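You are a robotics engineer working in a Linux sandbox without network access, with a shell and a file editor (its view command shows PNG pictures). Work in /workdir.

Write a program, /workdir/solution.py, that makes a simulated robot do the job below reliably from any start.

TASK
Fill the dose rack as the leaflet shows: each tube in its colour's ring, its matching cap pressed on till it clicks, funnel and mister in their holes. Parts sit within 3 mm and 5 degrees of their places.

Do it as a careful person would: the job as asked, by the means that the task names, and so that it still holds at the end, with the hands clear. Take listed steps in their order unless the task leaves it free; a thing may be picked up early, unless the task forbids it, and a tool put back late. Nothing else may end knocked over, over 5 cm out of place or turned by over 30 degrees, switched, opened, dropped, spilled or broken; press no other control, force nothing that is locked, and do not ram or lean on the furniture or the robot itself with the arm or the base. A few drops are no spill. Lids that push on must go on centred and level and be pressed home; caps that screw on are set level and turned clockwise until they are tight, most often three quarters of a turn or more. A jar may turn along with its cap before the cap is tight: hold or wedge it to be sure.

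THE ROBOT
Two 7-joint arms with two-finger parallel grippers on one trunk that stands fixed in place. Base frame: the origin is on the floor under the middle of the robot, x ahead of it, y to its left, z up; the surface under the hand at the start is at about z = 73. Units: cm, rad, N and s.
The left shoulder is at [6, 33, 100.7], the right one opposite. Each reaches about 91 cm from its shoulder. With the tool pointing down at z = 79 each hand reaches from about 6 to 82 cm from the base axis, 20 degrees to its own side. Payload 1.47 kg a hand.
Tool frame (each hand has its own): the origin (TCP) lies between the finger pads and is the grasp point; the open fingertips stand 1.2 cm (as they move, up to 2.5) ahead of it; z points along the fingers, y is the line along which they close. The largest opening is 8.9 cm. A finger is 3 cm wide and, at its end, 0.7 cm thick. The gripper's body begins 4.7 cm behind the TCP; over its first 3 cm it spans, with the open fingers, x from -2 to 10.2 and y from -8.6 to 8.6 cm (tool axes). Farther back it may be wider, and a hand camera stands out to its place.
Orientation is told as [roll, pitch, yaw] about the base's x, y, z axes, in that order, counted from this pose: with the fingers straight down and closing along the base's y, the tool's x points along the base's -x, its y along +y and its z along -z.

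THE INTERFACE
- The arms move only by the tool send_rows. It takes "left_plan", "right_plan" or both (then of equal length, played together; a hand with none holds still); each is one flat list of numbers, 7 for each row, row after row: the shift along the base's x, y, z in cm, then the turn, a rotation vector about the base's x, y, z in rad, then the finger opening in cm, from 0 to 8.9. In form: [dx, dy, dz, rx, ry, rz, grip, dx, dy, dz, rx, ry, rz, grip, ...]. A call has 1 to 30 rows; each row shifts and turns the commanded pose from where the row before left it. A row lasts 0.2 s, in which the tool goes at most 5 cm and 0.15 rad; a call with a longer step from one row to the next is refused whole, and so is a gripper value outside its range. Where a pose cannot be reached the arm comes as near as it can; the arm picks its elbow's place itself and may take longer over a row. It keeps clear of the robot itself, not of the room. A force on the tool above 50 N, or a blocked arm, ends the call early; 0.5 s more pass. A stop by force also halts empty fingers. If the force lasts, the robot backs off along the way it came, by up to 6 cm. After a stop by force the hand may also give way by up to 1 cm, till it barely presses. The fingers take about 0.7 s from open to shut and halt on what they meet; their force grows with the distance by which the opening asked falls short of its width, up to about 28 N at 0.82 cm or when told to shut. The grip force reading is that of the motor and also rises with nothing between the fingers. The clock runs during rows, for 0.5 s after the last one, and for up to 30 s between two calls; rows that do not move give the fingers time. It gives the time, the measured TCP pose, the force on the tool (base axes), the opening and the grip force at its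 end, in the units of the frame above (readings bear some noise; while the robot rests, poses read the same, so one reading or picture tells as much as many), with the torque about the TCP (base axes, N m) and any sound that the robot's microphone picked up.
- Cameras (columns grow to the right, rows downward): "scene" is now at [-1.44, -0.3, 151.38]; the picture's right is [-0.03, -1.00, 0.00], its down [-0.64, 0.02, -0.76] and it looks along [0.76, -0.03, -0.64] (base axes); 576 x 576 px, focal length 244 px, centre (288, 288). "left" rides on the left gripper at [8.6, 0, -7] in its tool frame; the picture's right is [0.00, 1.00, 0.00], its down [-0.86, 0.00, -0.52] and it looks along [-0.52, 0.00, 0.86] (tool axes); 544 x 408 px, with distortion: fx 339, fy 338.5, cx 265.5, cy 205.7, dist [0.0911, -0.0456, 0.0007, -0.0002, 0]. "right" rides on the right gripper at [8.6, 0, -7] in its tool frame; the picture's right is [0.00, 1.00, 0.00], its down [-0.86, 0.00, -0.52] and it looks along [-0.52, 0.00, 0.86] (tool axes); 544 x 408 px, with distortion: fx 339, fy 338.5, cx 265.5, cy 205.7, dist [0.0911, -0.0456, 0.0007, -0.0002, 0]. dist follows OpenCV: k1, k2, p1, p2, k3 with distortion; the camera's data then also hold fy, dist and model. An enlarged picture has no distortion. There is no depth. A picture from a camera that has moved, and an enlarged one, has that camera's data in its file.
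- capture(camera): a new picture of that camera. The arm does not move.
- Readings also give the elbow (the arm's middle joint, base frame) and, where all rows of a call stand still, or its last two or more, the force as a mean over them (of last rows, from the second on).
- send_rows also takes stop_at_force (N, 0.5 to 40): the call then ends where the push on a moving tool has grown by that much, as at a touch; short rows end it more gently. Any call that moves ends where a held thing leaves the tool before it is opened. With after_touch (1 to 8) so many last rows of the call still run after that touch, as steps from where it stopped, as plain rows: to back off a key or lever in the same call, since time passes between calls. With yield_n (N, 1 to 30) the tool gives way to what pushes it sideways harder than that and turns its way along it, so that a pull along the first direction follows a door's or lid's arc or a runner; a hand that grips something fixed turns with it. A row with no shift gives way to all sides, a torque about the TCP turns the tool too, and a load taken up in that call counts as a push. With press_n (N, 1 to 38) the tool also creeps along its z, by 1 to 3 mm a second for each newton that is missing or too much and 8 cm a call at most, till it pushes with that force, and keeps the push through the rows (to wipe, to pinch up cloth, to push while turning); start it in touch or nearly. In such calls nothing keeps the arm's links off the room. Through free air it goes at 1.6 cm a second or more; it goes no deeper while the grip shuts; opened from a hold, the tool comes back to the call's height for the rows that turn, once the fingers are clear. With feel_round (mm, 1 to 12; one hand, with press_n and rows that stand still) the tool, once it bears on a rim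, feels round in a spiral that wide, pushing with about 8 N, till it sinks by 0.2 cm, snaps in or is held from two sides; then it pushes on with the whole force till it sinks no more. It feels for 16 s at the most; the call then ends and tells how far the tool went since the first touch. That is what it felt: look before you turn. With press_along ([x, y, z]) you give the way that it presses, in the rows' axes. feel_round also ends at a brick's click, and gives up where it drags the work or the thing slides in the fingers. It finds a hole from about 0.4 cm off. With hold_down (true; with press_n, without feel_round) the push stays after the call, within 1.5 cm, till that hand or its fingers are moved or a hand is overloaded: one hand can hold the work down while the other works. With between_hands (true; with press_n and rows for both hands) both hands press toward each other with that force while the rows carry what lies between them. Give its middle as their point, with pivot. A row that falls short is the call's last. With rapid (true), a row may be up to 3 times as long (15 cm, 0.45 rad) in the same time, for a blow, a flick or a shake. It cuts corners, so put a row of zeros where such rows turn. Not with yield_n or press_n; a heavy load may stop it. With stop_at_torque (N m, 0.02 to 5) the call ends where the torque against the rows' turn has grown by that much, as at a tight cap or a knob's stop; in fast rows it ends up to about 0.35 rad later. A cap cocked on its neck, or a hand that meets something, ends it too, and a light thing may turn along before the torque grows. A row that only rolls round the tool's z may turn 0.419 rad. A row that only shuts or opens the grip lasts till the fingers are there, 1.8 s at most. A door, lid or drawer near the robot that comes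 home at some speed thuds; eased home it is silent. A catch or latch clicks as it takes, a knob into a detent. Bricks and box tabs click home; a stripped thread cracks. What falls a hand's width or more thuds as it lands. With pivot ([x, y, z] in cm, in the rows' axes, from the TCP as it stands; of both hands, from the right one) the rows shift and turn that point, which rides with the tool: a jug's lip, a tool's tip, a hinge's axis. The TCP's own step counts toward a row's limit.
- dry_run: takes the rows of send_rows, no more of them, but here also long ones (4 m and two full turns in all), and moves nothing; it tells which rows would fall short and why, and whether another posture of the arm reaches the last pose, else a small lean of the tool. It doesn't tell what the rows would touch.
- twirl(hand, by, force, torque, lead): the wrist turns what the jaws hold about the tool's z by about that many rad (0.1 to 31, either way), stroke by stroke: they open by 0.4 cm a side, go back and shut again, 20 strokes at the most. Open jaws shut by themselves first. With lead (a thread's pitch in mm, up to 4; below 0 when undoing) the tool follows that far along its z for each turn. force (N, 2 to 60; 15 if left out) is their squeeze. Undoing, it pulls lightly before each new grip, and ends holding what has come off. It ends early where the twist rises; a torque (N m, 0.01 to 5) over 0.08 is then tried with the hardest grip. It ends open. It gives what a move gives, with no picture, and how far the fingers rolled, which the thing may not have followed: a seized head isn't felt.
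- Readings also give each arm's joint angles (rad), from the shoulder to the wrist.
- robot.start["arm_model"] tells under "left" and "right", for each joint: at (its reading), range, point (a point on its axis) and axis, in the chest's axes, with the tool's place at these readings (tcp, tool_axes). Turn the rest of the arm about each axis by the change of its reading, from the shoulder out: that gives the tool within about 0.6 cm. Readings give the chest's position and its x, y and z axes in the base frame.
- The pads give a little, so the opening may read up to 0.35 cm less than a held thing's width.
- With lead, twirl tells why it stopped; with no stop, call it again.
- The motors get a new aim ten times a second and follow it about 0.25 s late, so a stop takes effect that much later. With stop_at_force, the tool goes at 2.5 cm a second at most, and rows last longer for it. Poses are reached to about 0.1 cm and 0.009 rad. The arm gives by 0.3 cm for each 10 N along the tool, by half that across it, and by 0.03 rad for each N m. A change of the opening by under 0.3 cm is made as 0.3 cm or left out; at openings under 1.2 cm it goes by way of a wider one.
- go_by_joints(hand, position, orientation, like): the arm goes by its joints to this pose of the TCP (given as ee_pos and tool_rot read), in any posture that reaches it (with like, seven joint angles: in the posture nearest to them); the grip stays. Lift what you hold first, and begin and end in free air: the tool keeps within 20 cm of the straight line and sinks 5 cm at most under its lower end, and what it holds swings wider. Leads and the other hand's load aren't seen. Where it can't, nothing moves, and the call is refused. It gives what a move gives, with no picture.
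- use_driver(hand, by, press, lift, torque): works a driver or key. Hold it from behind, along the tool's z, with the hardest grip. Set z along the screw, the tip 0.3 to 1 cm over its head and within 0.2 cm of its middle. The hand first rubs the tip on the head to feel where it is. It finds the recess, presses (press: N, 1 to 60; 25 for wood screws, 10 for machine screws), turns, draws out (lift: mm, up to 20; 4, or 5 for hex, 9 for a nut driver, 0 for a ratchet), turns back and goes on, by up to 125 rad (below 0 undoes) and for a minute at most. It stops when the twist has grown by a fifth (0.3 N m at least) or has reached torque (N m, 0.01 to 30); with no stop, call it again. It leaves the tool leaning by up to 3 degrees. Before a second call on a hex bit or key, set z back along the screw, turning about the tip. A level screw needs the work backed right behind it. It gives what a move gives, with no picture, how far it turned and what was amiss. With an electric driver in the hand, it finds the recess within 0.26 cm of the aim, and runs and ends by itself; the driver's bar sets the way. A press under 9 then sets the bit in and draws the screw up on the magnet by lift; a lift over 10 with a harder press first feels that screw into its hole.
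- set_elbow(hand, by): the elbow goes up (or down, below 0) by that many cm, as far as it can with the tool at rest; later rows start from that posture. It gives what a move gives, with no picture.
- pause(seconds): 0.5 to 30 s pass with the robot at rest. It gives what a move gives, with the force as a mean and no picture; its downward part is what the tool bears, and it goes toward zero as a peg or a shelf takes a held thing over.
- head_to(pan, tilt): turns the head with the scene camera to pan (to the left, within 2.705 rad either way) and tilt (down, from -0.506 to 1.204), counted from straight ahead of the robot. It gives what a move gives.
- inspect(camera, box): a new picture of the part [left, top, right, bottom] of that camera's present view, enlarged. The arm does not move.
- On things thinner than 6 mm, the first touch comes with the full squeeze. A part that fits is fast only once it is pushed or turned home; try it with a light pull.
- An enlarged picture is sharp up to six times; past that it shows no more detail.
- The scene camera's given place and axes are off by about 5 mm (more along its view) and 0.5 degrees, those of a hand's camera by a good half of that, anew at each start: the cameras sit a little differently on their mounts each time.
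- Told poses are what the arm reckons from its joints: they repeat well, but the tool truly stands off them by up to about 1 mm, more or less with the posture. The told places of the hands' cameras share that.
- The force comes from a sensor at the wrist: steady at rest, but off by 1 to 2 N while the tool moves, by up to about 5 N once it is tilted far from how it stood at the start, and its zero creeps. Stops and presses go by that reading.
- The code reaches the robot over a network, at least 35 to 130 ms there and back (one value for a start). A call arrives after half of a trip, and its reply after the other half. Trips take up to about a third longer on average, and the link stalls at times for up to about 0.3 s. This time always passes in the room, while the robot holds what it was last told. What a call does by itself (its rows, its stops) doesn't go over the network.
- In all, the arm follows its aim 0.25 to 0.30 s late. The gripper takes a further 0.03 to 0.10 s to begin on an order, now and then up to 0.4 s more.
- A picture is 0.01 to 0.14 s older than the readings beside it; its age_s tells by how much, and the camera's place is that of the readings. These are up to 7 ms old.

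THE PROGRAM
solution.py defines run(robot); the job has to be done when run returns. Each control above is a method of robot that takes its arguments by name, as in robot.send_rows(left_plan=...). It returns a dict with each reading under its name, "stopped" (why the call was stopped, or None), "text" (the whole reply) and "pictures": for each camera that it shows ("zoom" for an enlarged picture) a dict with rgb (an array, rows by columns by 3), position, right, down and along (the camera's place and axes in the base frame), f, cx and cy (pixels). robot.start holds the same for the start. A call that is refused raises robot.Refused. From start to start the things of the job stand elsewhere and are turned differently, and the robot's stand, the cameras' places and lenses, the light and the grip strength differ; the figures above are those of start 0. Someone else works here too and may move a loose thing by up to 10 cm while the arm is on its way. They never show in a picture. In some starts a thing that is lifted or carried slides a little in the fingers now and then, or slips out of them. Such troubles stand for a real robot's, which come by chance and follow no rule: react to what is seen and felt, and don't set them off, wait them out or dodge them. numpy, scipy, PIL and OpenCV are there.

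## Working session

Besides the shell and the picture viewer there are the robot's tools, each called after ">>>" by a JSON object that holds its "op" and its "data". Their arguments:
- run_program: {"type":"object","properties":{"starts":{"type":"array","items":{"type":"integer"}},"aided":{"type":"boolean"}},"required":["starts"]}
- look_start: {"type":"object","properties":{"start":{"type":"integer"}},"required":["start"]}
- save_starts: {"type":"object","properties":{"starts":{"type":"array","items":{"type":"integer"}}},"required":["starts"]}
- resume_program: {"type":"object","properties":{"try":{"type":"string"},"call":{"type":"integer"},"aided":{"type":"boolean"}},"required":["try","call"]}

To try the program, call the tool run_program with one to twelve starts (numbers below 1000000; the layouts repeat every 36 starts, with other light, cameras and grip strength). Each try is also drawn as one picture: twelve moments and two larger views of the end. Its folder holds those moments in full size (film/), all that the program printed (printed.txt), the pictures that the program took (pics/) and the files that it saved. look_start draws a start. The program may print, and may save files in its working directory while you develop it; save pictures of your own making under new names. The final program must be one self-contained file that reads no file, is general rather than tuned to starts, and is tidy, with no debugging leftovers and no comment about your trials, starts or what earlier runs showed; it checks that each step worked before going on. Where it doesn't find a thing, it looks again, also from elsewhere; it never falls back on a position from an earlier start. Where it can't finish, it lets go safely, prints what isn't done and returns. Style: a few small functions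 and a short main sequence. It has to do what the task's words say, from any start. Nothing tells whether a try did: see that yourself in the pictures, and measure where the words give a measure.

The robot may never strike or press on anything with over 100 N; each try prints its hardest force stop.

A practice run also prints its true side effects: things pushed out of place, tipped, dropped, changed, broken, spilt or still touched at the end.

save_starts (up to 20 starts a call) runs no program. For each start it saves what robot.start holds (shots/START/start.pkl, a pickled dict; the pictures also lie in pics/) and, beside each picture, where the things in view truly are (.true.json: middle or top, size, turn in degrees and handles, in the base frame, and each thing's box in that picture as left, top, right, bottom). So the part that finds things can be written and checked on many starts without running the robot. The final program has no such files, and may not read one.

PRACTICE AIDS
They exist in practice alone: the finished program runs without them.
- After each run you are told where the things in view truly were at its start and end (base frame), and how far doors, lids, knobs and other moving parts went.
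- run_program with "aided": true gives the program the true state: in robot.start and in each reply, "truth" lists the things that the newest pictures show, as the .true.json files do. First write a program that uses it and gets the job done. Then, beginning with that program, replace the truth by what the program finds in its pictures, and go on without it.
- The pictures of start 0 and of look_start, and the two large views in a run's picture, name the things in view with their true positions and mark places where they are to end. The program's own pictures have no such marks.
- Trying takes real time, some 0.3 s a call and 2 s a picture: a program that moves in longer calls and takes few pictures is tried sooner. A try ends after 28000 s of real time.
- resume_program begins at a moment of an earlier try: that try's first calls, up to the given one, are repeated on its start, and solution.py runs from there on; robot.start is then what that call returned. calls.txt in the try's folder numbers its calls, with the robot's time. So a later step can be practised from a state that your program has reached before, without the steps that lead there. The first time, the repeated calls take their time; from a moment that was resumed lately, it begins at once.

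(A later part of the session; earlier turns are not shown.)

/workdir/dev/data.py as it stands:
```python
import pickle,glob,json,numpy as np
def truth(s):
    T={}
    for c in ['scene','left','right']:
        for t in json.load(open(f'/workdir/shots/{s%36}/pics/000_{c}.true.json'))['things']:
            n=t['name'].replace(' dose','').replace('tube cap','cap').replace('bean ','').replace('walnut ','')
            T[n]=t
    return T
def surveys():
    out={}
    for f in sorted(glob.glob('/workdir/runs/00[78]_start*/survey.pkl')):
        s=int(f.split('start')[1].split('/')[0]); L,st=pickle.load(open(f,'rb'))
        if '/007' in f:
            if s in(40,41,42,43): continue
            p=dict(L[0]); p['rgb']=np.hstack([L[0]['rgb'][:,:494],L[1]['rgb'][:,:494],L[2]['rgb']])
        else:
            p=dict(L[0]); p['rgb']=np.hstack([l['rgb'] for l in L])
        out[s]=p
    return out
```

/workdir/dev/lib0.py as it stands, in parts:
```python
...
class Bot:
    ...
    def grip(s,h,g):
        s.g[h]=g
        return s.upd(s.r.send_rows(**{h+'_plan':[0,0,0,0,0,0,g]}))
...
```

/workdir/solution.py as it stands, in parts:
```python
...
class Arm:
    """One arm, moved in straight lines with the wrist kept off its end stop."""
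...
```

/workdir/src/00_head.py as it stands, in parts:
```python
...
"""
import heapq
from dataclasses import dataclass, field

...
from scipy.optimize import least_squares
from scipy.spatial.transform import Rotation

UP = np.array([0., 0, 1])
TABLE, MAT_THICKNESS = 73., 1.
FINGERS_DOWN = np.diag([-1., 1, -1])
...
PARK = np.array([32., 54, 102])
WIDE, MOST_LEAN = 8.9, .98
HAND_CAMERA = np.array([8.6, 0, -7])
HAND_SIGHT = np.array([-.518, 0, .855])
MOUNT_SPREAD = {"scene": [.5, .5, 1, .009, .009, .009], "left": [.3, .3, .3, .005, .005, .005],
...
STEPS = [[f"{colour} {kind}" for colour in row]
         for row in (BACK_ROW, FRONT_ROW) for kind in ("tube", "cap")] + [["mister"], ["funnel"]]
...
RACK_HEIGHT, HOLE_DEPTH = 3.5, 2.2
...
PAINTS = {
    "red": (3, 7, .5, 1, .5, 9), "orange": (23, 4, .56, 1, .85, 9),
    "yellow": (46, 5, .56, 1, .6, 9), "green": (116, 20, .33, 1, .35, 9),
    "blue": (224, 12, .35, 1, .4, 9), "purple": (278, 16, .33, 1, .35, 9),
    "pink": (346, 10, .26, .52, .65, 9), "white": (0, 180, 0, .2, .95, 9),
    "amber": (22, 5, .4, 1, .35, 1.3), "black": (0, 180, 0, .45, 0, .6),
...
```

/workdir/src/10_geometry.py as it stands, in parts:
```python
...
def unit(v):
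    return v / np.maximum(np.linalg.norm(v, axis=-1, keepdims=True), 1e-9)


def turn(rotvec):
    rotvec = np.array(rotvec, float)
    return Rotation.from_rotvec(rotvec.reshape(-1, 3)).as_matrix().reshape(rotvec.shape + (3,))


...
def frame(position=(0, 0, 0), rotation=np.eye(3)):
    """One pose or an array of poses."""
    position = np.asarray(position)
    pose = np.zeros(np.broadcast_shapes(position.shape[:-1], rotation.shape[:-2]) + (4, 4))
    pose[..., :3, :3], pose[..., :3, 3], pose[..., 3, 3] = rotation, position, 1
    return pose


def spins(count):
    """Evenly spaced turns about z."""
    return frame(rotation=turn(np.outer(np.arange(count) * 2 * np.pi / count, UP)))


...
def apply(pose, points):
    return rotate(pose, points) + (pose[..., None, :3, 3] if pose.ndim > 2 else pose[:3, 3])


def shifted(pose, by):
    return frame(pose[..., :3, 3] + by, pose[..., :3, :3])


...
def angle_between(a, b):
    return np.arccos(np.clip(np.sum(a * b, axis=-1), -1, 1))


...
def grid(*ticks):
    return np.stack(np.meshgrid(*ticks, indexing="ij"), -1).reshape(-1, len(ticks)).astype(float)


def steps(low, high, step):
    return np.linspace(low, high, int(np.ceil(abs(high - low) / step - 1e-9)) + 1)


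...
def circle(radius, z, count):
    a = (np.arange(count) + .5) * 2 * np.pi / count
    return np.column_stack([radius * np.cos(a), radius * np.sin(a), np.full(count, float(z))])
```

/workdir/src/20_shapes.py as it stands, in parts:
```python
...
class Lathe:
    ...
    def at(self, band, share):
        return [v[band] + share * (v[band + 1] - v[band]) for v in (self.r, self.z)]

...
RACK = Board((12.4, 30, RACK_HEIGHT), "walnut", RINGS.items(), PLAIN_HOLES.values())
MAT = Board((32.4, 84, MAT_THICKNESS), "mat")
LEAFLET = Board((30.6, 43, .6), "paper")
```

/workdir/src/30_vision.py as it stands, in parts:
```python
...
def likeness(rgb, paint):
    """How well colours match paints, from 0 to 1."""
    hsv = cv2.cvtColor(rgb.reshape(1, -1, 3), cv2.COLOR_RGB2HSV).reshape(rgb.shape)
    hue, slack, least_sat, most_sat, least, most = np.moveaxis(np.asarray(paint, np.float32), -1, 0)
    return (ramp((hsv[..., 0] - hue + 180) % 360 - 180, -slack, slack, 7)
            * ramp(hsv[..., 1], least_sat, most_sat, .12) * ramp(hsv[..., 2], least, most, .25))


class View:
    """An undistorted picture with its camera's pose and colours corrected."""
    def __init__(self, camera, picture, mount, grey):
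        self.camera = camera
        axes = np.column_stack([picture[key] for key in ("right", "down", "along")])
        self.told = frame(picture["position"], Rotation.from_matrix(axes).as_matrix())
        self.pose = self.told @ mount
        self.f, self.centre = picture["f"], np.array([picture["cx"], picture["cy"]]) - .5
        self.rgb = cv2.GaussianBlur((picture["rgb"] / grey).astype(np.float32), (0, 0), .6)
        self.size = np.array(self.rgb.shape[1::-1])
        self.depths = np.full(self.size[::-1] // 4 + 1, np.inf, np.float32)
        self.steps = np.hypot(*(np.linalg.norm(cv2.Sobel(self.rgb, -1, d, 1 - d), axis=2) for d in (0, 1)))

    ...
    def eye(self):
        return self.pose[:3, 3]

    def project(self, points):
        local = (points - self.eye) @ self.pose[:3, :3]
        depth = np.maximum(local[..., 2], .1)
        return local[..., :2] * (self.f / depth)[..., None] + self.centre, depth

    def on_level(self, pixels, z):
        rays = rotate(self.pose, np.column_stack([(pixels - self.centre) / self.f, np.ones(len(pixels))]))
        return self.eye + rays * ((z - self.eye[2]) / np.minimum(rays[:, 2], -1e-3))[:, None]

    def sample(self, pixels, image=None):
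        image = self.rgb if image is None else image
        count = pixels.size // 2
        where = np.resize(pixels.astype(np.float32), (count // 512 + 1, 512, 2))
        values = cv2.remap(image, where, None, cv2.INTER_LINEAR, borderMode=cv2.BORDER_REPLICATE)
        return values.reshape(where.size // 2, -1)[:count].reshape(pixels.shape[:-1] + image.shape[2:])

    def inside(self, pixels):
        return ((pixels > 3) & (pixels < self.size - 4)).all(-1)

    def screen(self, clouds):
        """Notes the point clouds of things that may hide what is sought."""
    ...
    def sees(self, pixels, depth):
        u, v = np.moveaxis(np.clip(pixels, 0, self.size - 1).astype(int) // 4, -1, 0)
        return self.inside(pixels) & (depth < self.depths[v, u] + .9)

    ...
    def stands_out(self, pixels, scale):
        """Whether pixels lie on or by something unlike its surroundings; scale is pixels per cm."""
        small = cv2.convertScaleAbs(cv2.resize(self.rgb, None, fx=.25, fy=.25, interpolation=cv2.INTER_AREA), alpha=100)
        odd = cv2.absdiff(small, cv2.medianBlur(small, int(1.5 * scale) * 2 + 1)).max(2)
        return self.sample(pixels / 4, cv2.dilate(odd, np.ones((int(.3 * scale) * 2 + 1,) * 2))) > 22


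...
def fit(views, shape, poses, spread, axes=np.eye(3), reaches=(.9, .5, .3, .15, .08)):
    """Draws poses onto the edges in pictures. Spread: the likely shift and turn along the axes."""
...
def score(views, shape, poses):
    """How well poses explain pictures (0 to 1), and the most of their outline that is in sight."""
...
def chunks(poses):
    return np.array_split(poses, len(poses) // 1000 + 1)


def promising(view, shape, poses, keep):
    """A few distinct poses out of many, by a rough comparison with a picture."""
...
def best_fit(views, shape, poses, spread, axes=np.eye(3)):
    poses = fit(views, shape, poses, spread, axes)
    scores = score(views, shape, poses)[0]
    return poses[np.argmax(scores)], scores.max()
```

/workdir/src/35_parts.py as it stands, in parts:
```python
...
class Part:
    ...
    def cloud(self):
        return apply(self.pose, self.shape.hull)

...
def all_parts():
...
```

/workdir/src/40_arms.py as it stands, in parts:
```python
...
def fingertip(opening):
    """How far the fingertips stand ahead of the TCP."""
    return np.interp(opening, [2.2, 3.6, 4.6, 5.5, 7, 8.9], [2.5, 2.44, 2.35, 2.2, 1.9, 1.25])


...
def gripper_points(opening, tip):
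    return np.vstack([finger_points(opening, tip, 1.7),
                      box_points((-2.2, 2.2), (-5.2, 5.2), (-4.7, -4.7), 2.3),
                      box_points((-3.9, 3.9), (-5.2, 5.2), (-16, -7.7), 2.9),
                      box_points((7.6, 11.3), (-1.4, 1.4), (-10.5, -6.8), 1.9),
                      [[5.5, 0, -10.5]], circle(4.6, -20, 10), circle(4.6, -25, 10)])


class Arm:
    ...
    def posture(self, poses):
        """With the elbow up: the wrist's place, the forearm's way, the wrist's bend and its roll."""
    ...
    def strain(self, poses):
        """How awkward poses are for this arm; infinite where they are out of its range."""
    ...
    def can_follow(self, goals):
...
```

```bash
cd /workdir; cat > src/50_bench.py <<'E'
# ---------------------------------------------------------------- the bench

def painted_pixels(view, paint, pitch):
    pixels = grid(*(np.arange(4, size - 4, pitch) for size in view.size))
    return pixels[likeness(view.sample(pixels), PAINTS[paint]) > .6]


def on_table(points):
    return (points[:, 0] > 15) & (points[:, 0] < 98) & (abs(points[:, 1]) < 72)


def margin_within(board, pose, points):
    return np.min(board.half - abs(apply(np.linalg.inv(pose), points)[..., :2]), -1)


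def distance(shape, a, b):
    """The most by which a point of a shape's axis differs between two poses."""
    ends = [[0, 0, 0], 2 * shape.middle]
    return np.linalg.norm(apply(a, ends) - apply(b, ends), axis=-1).max(-1)


def find_board(view, shape, paint, z, yaws, spread):
    points = view.on_level(painted_pixels(view, paint, 6), z)
    points = points[on_table(points)]
    if not len(points):
        return None, 0
    spots = np.median(points, 0) + grid(steps(-9, 9, 1), steps(-9, 9, 1), [0])
    poses = frame(spots[:, None], turn(np.outer(yaws, UP))).reshape(-1, 4, 4)
    return best_fit([view], shape, promising(view, shape, poses, 20), spread)


class Bench:
    """What is known of the things on the table."""

    def __init__(self):
        self.parts = all_parts()
        self.rack = self.mat = self.leaflet = None

    def known(self):
        return [part for part in self.parts.values() if part.pose is not None]

    def clouds(self, *without):
        fixed = [apply(pose, shape.hull) for pose, shape in ((self.rack, RACK), (self.leaflet, LEAFLET))
                 if pose is not None and shape not in without]
        return fixed + [part.cloud for part in self.known() if part not in without]

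    def level(self, points):
        ground = TABLE + MAT_THICKNESS * (margin_within(MAT, self.mat, points) > 0)
        return np.where(margin_within(RACK, self.rack, points) > 0, self.rack[2, 3], ground)

    def open_ground(self, points):
        """Whether points lie over the table and not in or behind the leaflet."""
        _, across, ahead = apply(np.linalg.inv(self.leaflet), points).T
        return on_table(points) & ((abs(across) > LEAFLET.half[1]) | (ahead > 2))

    def set_rack(self, pose):
        self.rack = pose
        for part in self.parts.values():
            if part.placed:
                part.pose = pose @ part.slot

    def find_rack(self, view):
        view.screen([])
        pose, match = find_board(view, RACK, "walnut", TABLE + MAT_THICKNESS + RACK_HEIGHT,
                                 np.arange(72) * np.pi / 36, [2, 2, .3, .03, .03, .2])
        if match > .15:
            self.set_rack(pose)
        return match > .15 and self.track_rack(view, [.5, .5, .3, .03, .03, .05])

    def track_rack(self, view, spread, hiding=()):
        view.screen([*self.clouds(RACK), *hiding])
        pose, match = best_fit([view], RACK, self.rack[None], spread)
        if match > .4:
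            self.set_rack(pose)
        return match > .4

    def find_mat_and_leaflet(self, view):
        view.screen([])
        self.mat, match = find_board(view, MAT, "mat", TABLE + MAT_THICKNESS, steps(-.12, .12, .03),
                                     [2, 2, .01, 1e-4, 1e-4, .05])
        if match < .2:
            return False
        leaning = self.mat @ frame([27, 0, 12.3], turn([0, -1.05, 0]))
        poses = shifted(leaning, grid(steps(-3, 3, .5), steps(-20, 20, .5), [0]))
        self.leaflet = best_fit([view], LEAFLET, promising(view, LEAFLET, poses, 40),
                                [2, 2, .1, 1e-3, .03, .03])[0]
        return True

    def guesses(self, view, part):
        """Likely poses of a part anywhere in a picture, however it may rest."""
        scale = view.f / (view.eye[2] - TABLE) * .7
        pixels = painted_pixels(view, part.paint, .6 * scale)
        if part.paint in ("white", "metal"):
            pixels = pixels[view.stands_out(pixels, scale)]
        if part.paint == "metal":
            pixels = pixels[self.open_ground(view.on_level(pixels, TABLE)) & view.sees(pixels, 999)]
        for tilt in part.tilts:
            rests = part.rests(tilt, 16)
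            marks = apply(rests, [part.mark * UP])
            spots = view.on_level(pixels, marks[0, 0, 2] + self.rack[2, 3])
            for _ in range(2):
                spots = view.on_level(pixels, marks[0, 0, 2] + np.maximum(self.level(spots), self.mat[2, 3]))
            spots = view.on_level(pixels, marks[0, 0, 2] + self.level(spots))
            spots = spots[self.open_ground(spots) & view.sees(*view.project(spots))]
            yield promising(view, part.shape, shifted(rests[:, None], spots - marks).reshape(-1, 4, 4), 6)

    def find_part(self, views, part):
        for view in views:
            view.screen(self.clouds(part) + view.fingers)
        poses = np.vstack([poses for view in views for poses in self.guesses(view, part)])
        return best_fit(views, part.shape, poses, part.unrest) if len(poses) else (None, 0)

    def find_parts(self, views, parts):
        """Finds the plainest first, so that it is known what hides the rest."""
        for least in (.6, .45):
            for part in parts:
                if part.pose is None:
                    pose, match = self.find_part(views, part)
                    part.pose = pose if match > least else None

    def gone(self, view, least_sight):
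        """The parts that a picture should show where they were, and does not."""
        result = []
        for part in self.known():
            if view.inside(view.project(part.centre)[0]):
                view.screen(self.clouds(part) + view.fingers)
                pose = fit([view], part.shape, part.pose[None], np.multiply(part.unrest, .4), reaches=(.5, .2, .1))
                match, sight = score([view], part.shape, pose)
                if sight[0] > least_sight and (match[0] < .3 or distance(part.shape, pose[0], part.pose) > 1.2):
                    result.append(part)
        return result


E
cat > src/60_plan.py <<'E'
# ---------------------------------------------------------------- planning

class Space:
    """Height maps of the bench, widened by ever larger margins."""
    CELL, CORNER, MARGINS = .25, np.array([-10, -100]), (.25, .6, 1.2)

    def __init__(self, bench, *without):
        x, y = np.meshgrid(np.arange(520), np.arange(800), indexing="ij", sparse=True)
        x, y = x * self.CELL + self.CORNER[0], y * self.CELL + self.CORNER[1]
        places = np.stack(np.broadcast_arrays(x, y, TABLE), -1)
        ground = TABLE + MAT_THICKNESS * (margin_within(MAT, bench.mat, places) > -.3)
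        things = np.where((x > 100) | (y < -84), 130, np.where(abs(y) > 70, TABLE + 6, 0)).astype(np.float32)
        points = np.vstack([*bench.clouds(*without), apply(bench.mat, MAT_STUDS)])
        np.maximum.at(things, self.cells(points), points[:, 2])
        self.maps = []
        for margin in self.MARGINS:
            disc = cv2.getStructuringElement(cv2.MORPH_ELLIPSE, (int(margin / self.CELL) * 2 + 3,) * 2)
            self.maps.append(np.maximum(cv2.dilate(things, disc) + .7 * margin, ground + .15 + .1 * margin))

    def cells(self, points):
        cells = np.clip(((points[..., :2] - self.CORNER) / self.CELL + .5).astype(int), 0, [519, 799])
        return cells[..., 0], cells[..., 1]

    def room(self, arm, poses, points):
        """How many of the margins the tool's points and the wrist keep at each pose."""
        wrist, forearm = (v[:, None] for v in arm.posture(poses)[:2])
        belly = np.vstack([circle(3.5, -4.5, 6), circle(5.5, -1, 6)])
        points = np.hstack([apply(poses, points), *(wrist - back * forearm + belly for back in (0, 7, 14))])
        cells = self.cells(points)
        return sum((points[..., 2] > heights[cells]).all(1) for heights in self.maps)


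def grips_of(part):
    """Tool poses in a part's frame that hold it well between the pads, and what speaks against each."""
    radius, low, high = part.band
    tip = fingertip(2 * radius)
    pitches = np.radians([0, *np.outer([10, 20, 30, 40, 50, 90, 130, 140, 150], [1, -1]).ravel(), 180])
    pitch, height, bite = grid(pitches, steps(low, high, .8), [-.5, .2, 1]).T
    rotation = turn(np.outer(pitch, [0, 1, 0])) @ FINGERS_DOWN
    grips = frame(np.outer(height, UP) + rotation[..., 2] * (bite - tip)[:, None], rotation)
    inverse = np.linalg.inv(grips)
    x, _, z = np.moveaxis(apply(inverse, np.outer(np.arange(low + .05, high, .1), UP)), -1, 0)
    contact = .1 * np.sum((abs(x) < 1.4) & (z < tip - .1) & (z > tip - 4), 1)
    good = (contact > min(1.5, .85 * (high - low))) & (apply(inverse, part.shape.hull)[..., 2].min(1) > -3.5)
    cost = 1.5 * (1 - np.minimum(contact / min(high - low, 2.4), 1))
    return grips[good], cost[good]


def way_out(tool):
    """The steepest direction in which a part slips out between the open fingers."""
    return unit(UP - tool[2, 1] * tool[:3, 1])


def aimed(pose, grip, like):
    """The tool's pose for a grip on a part at a pose, spun about the part's axis to be most like another."""
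    tools = pose @ spins(720) @ grip
    return tools[np.argmax(np.sum(tools[:, :3, :3] * like[:3, :3], (1, 2)))]


def holds(space, arm, part, pose, grips, play):
    """For each grip on a part at a pose: the least cost of any spin, and the tool's pose for it."""
    tools = pose @ spins(48) @ grips[:, None]
    costs = arm.strain(tools) + arm.strain(shifted(tools, 8 * UP)) / 2 + 8 * tools[..., 2, 1] ** 2
    costs[costs > costs.min(1, keepdims=True) + 9] = np.inf
    within = np.isfinite(costs)
    points = gripper_points(2 * part.band[0] + play, fingertip(2 * part.band[0]))
    if within.any():
        rooms = np.concatenate([space.room(arm, some, points) for some in chunks(tools[within])])
        costs[within] += np.array([np.inf, 2.5, .7, 0])[rooms]
    best = np.arange(len(grips)), np.argmin(costs, 1)
    return costs[best], tools[best]


def spare_spot(bench, part):
    """The roomiest flat place in front of both arms."""
    spots = grid(np.arange(32, 60, 1.5), np.arange(-30, 31, 1.5), [TABLE])
    others = np.vstack([cloud[::5] for cloud in bench.clouds(part)])
    room = cKDTree(others[:, :2]).query(spots[:, :2])[0]
    flat = abs(margin_within(MAT, bench.mat, spots)) > 5.5
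    worth = np.minimum(room, 15) - .12 * abs(spots[:, 1]) - .15 * abs(spots[:, 0] - 41) - 99 * ~flat
    spot = spots[np.argmax(worth)]
    return np.array([*spot[:2], bench.level(spot)])


@dataclass
class Trip:
    cost: float
    arm: Arm
    part: Part
    grip: np.ndarray        # the tool in the part's frame
    take: np.ndarray        # the tool when it grips
    leave: np.ndarray       # the tool when it lets go
    stop: np.ndarray        # the part then; None if that is its place in the rack


class Planner:
    """Finds the trips that bring one part to its place: straight, or by way of a spare spot."""

    def __init__(self, bench, arms, part, without=()):
        self.bench, self.arms, self.part = bench, arms, part
        self.space = Space(bench, part, *without)
        self.grips, self.grip_costs = grips_of(part)

    def leave(self, arm, stop, grips):
        if stop is not None:
            return holds(self.space, arm, self.part, stop, grips, GRASP_PLAY)
        costs, tools = holds(self.space, arm, self.part, self.bench.rack @ self.part.slot, grips, RELEASE_PLAY)
        camera = apply(grips, [HAND_CAMERA])[:, 0]
        blind = np.maximum(1 - np.hypot(camera[:, 0], camera[:, 1]) / 6.5, 0)
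        askew = angle_between(grips[:, :3, 2], -UP) ** 2 * (12 if self.part.name.endswith("cap") else 1)
        return costs + 14 * blind + askew, tools

    def spare_stops(self, tilts):
        spot = spare_spot(self.bench, self.part)
        return [shifted(rest, spot) for tilt in tilts for rest in self.part.rests(tilt, 12)]

    def stops(self):
        """The rack and the spare poses, each with the cost of the trips still needed from there."""
        stops = [None, *self.spare_stops(self.part.tilts)]
        costs = np.array([np.concatenate([self.leave(arm, stop, self.grips)[0] + self.grip_costs / 2
                                          for arm in self.arms]) for stop in stops])
        legs = np.min(costs[:, None] + costs, -1) + 2.5
        remaining = np.r_[0, np.full(len(stops) - 1, np.inf)]
        for _ in range(3):
            remaining = np.minimum(remaining, np.min(legs + remaining, 1))
        return [(stop, rest) for stop, rest in zip(stops, remaining) if rest < np.inf]

    def trips(self, stops, holder=None, grip=None):
        """The first trips, cheapest first; with a holder, for the grip that it has on the part."""
        trips = []
        for arm in [holder] if holder else self.arms:
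            if holder:
                grips, costs, takes = grip[None], np.zeros(1), arm.pose[None]
            else:
                costs, takes = holds(self.space, arm, self.part, self.part.pose, self.grips, GRASP_PLAY)
                for failed in self.part.failures:
                    costs += 2 * (np.sum(takes[:, :3, :3] * failed[:3, :3], (1, 2)) > 2.9)
                good = np.isfinite(costs)
                grips, costs, takes = self.grips[good], (costs + self.grip_costs)[good], takes[good]
            for stop, rest in stops if len(grips) else ():
                more, leaves = self.leave(arm, stop, grips)
                trips += [Trip(cost, arm, self.part, *poses, stop)
                          for cost, *poses in zip(costs + more + rest, grips, takes, leaves) if cost < np.inf]
        return sorted(trips, key=lambda trip: trip.cost)

    def best(self, holder=None, grip=None):
        trips = self.trips([(None, 0)], holder, grip)
        if not trips or trips[0].cost > 5:
            trips = self.trips(self.stops(), holder, grip)
        return first_workable(trips, holder)


def first_workable(trips, holder=None):
    """The first trip whose poses the robot itself finds within reach."""
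    refused = []
    for trip in trips:
        ends = np.array([trip.take, trip.leave])
        if len(refused) < 12 and not any(arm is trip.arm and np.allclose(ends[:, :3, :3], other[:, :3, :3], atol=.1)
                                         for arm, other in refused):
            way = [shifted(trip.take, 8 * UP), trip.take] if not holder else []
            if trip.arm.can_follow([*way, shifted(trip.leave, 8 * UP), trip.leave]):
                return trip
            refused.append((trip.arm, ends))
    return None


def clearing_trip(bench, arms, part):
    """A trip that takes a loose thing out of the way to a part."""
    loose = sorted((other for other in bench.known() if other is not part and not other.placed),
                   key=lambda other: np.linalg.norm(other.centre - part.centre))
    for group in [[other] for other in loose[:5]] + [loose[:count] for count in range(2, 7)]:
        if Planner(bench, arms, part, group).best():
            for other in group:
                planner = Planner(bench, arms, other)
                trip = first_workable(planner.trips([(stop, 0) for stop in planner.spare_stops(other.tilts[:2])]))
                if trip:
                    return trip
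    return None


def next_trip(bench, arms, pending):
    """The listed order holds unless a later part of the same step is much easier to get."""
    trips = []
    for part in pending:
        trips += filter(None, [Planner(bench, arms, part).best()])
        if trips and trips[-1].cost < 9:
            break
    if trips:
        return min(trips, key=lambda trip: trip.cost)
    return next(filter(None, (clearing_trip(bench, arms, part) for part in pending)), None)


E
python - <<'E'
s=open('/workdir/src/00_head.py').read()
s=s.replace("import heapq\n","").replace("from scipy.spatial.transform","from scipy.spatial import cKDTree\nfrom scipy.spatial.transform")
s=s.replace("WIDE, MOST_LEAN = 8.9, .98\n","WIDE, MOST_LEAN = 8.9, .98\nGRASP_PLAY, RELEASE_PLAY = 1.3, .8\n")
open('/workdir/src/00_head.py','w').write(s)
s=open('/workdir/src/20_shapes.py').read()
s=s.replace('LEAFLET = ','MAT_STUDS = np.vstack([circle(r, 1.3, 24) + [.5, y, 0] for r in (1, 2) for y in (-37.5, 37.5)])\nLEAFLET = ')
open('/workdir/src/20_shapes.py','w').write(s)
s=open('/workdir/src/30_vision.py').read()
s=s.replace("        self.camera = camera\n","        self.camera, self.fingers = camera, []\n")
open('/workdir/src/30_vision.py','w').write(s)
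E
cat > dev/t_plan.py <<'E'
exec(open('/workdir/dev/vis.py').read())
import pickle
# offline planning on the true layouts (headings of lying things are taken as pointing away from the mat)
Arm.can_follow=lambda self,g: True
def bench_of(s):
    T=truth(s); b=Bench(); st=pickle.load(open(f'/workdir/shots/{s}/start.pkl','rb'))
    v=View('scene',st['pictures']['scene'],np.eye(4),1.); g=np.median(v.sample(v.project(grid(np.arange(32,42),np.arange(-35,35),[73]))[0]),0)
    v=View('scene',st['pictures']['scene'],np.eye(4),g)
    r=T['rack']; b.rack=frame(np.array(r['centre'])+[0,0,1.8],turn(UP*np.radians(r['yaw']+90)))
    b.find_mat_and_leaflet(v); m=b.mat[:3,3]; b.mat=frame([round((m[0]-1)/5)*5+1,round((m[1]-2.5)/5)*5+2.5,74]); b.leaflet=b.mat@frame([27.3,7,12.3],turn([0,-1.05,0]))
    for n,t in T.items():
        if n=='rack': continue
        p=b.parts[n]; c=np.array(t['centre'])
        if t['tilt']>40:
            h=np.radians(t['yaw']+90); d=np.array([np.cos(h),np.sin(h),0])
            e=abs(c-b.mat[:3,3])[:2]-MAT.half; k=np.argmax(e)
            if d[k]*(c-b.mat[:3,3])[k]<0: h+=np.pi
            P=frame(rotation=turn(UP*h)@turn([0,np.radians(t['tilt']),0]))
        else: P=frame(rotation=turn([0,-np.radians(t['tilt']),0]))
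        p.pose=shifted(P,c-apply(P,p.shape.middle))
        if 'cap' not in n: p.pose[2,3]+=t['foot_top_z'][0]-p.cloud[:,2].min()
    return b,[Arm(None,st,x) for x in('left','right')]
for s in [int(a) for a in sys.argv[1:]] or range(36):
    b,arms=bench_of(s); out=f'{s}:'; t0=time.time()
    for step in STEPS:
        for k in range(14):
            pend=[b.parts[n] for n in step if not b.parts[n].placed and b.parts[n].pose is not None]
            if not pend: break
            t=next_trip(b,arms,pend)
            if t is None: out+=f' FAIL{[p.name for p in pend]}'; break
            beta=np.degrees(np.arctan2(-t.grip[0,2],-t.grip[2,2]))
            if t.cost>3 or t.stop is not None or t.part not in pend: out+=f" | {t.part.name} {t.arm.side[0]} c{t.cost:.1f} b{beta:.0f}"+('' if t.stop is None else f"->spot{t.stop[:2,3].round()}t{np.degrees(np.arccos(t.stop[2,2])):.0f}")+('' if t.part in pend else ' CLEAR')
            t.part.placed=t.stop is None; t.part.pose=b.rack@t.part.slot if t.stop is None else t.stop
    print(f'{time.time()-t0:.0f}s',out,flush=True)
E
timeout 550 python dev/t_plan.py 0 1 2 5 6 13 20 28
```

```text
231s 0: FAIL['white tube', 'orange tube', 'purple tube', 'green tube'] FAIL['green cap'] FAIL['pink tube', 'blue tube', 'yellow tube', 'red tube'] FAIL['pink cap', 'blue cap', 'yellow cap', 'red cap'] FAIL['mister'] FAIL['funnel']
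10s 1: | red cap l c3.2 b10 | blue cap l c10.7 b-40 FAIL['mister']
5s 2: | green cap r c4.4 b-0 | pink cap r c3.2 b-0 | yellow cap r c4.7 b-10 | red cap l c3.8 b-10 | mister l c3.9 b10->spot[38.  0.]t0 | funnel r c6.6 b-90->spot[37.  2.]t73 | funnel r c3.1 b-20
23s 5: FAIL['purple tube'] | blue tube r c7.7 b-90->spot[33.  4.]t90 | blue tube r c3.8 b-50 | red cap l c3.6 b-0
7s 6: | green tube l c6.3 b90->spot[31. -2.]t90 | green tube l c3.6 b-40 | green cap l c3.1 b-0 | blue cap l c3.5 b-0 | yellow cap r c3.3 b-0 FAIL['funnel']
21s 13: FAIL['orange tube'] | green cap r c3.9 b-10 | blue cap r c3.2 b-0
12s 20: | green cap r c4.2 b10 | blue tube r c7.7 b90->spot[33.  4.]t90 | blue tube r c3.8 b-50 | red tube r c8.9 b-90->spot[33.  4.]t90 | red tube r c4.6 b-50 | yellow cap l c3.4 b-0 FAIL['mister']
63s 28: FAIL['purple tube'] FAIL['purple cap', 'green cap'] FAIL['blue tube'] FAIL['yellow cap'] FAIL['mister']
```

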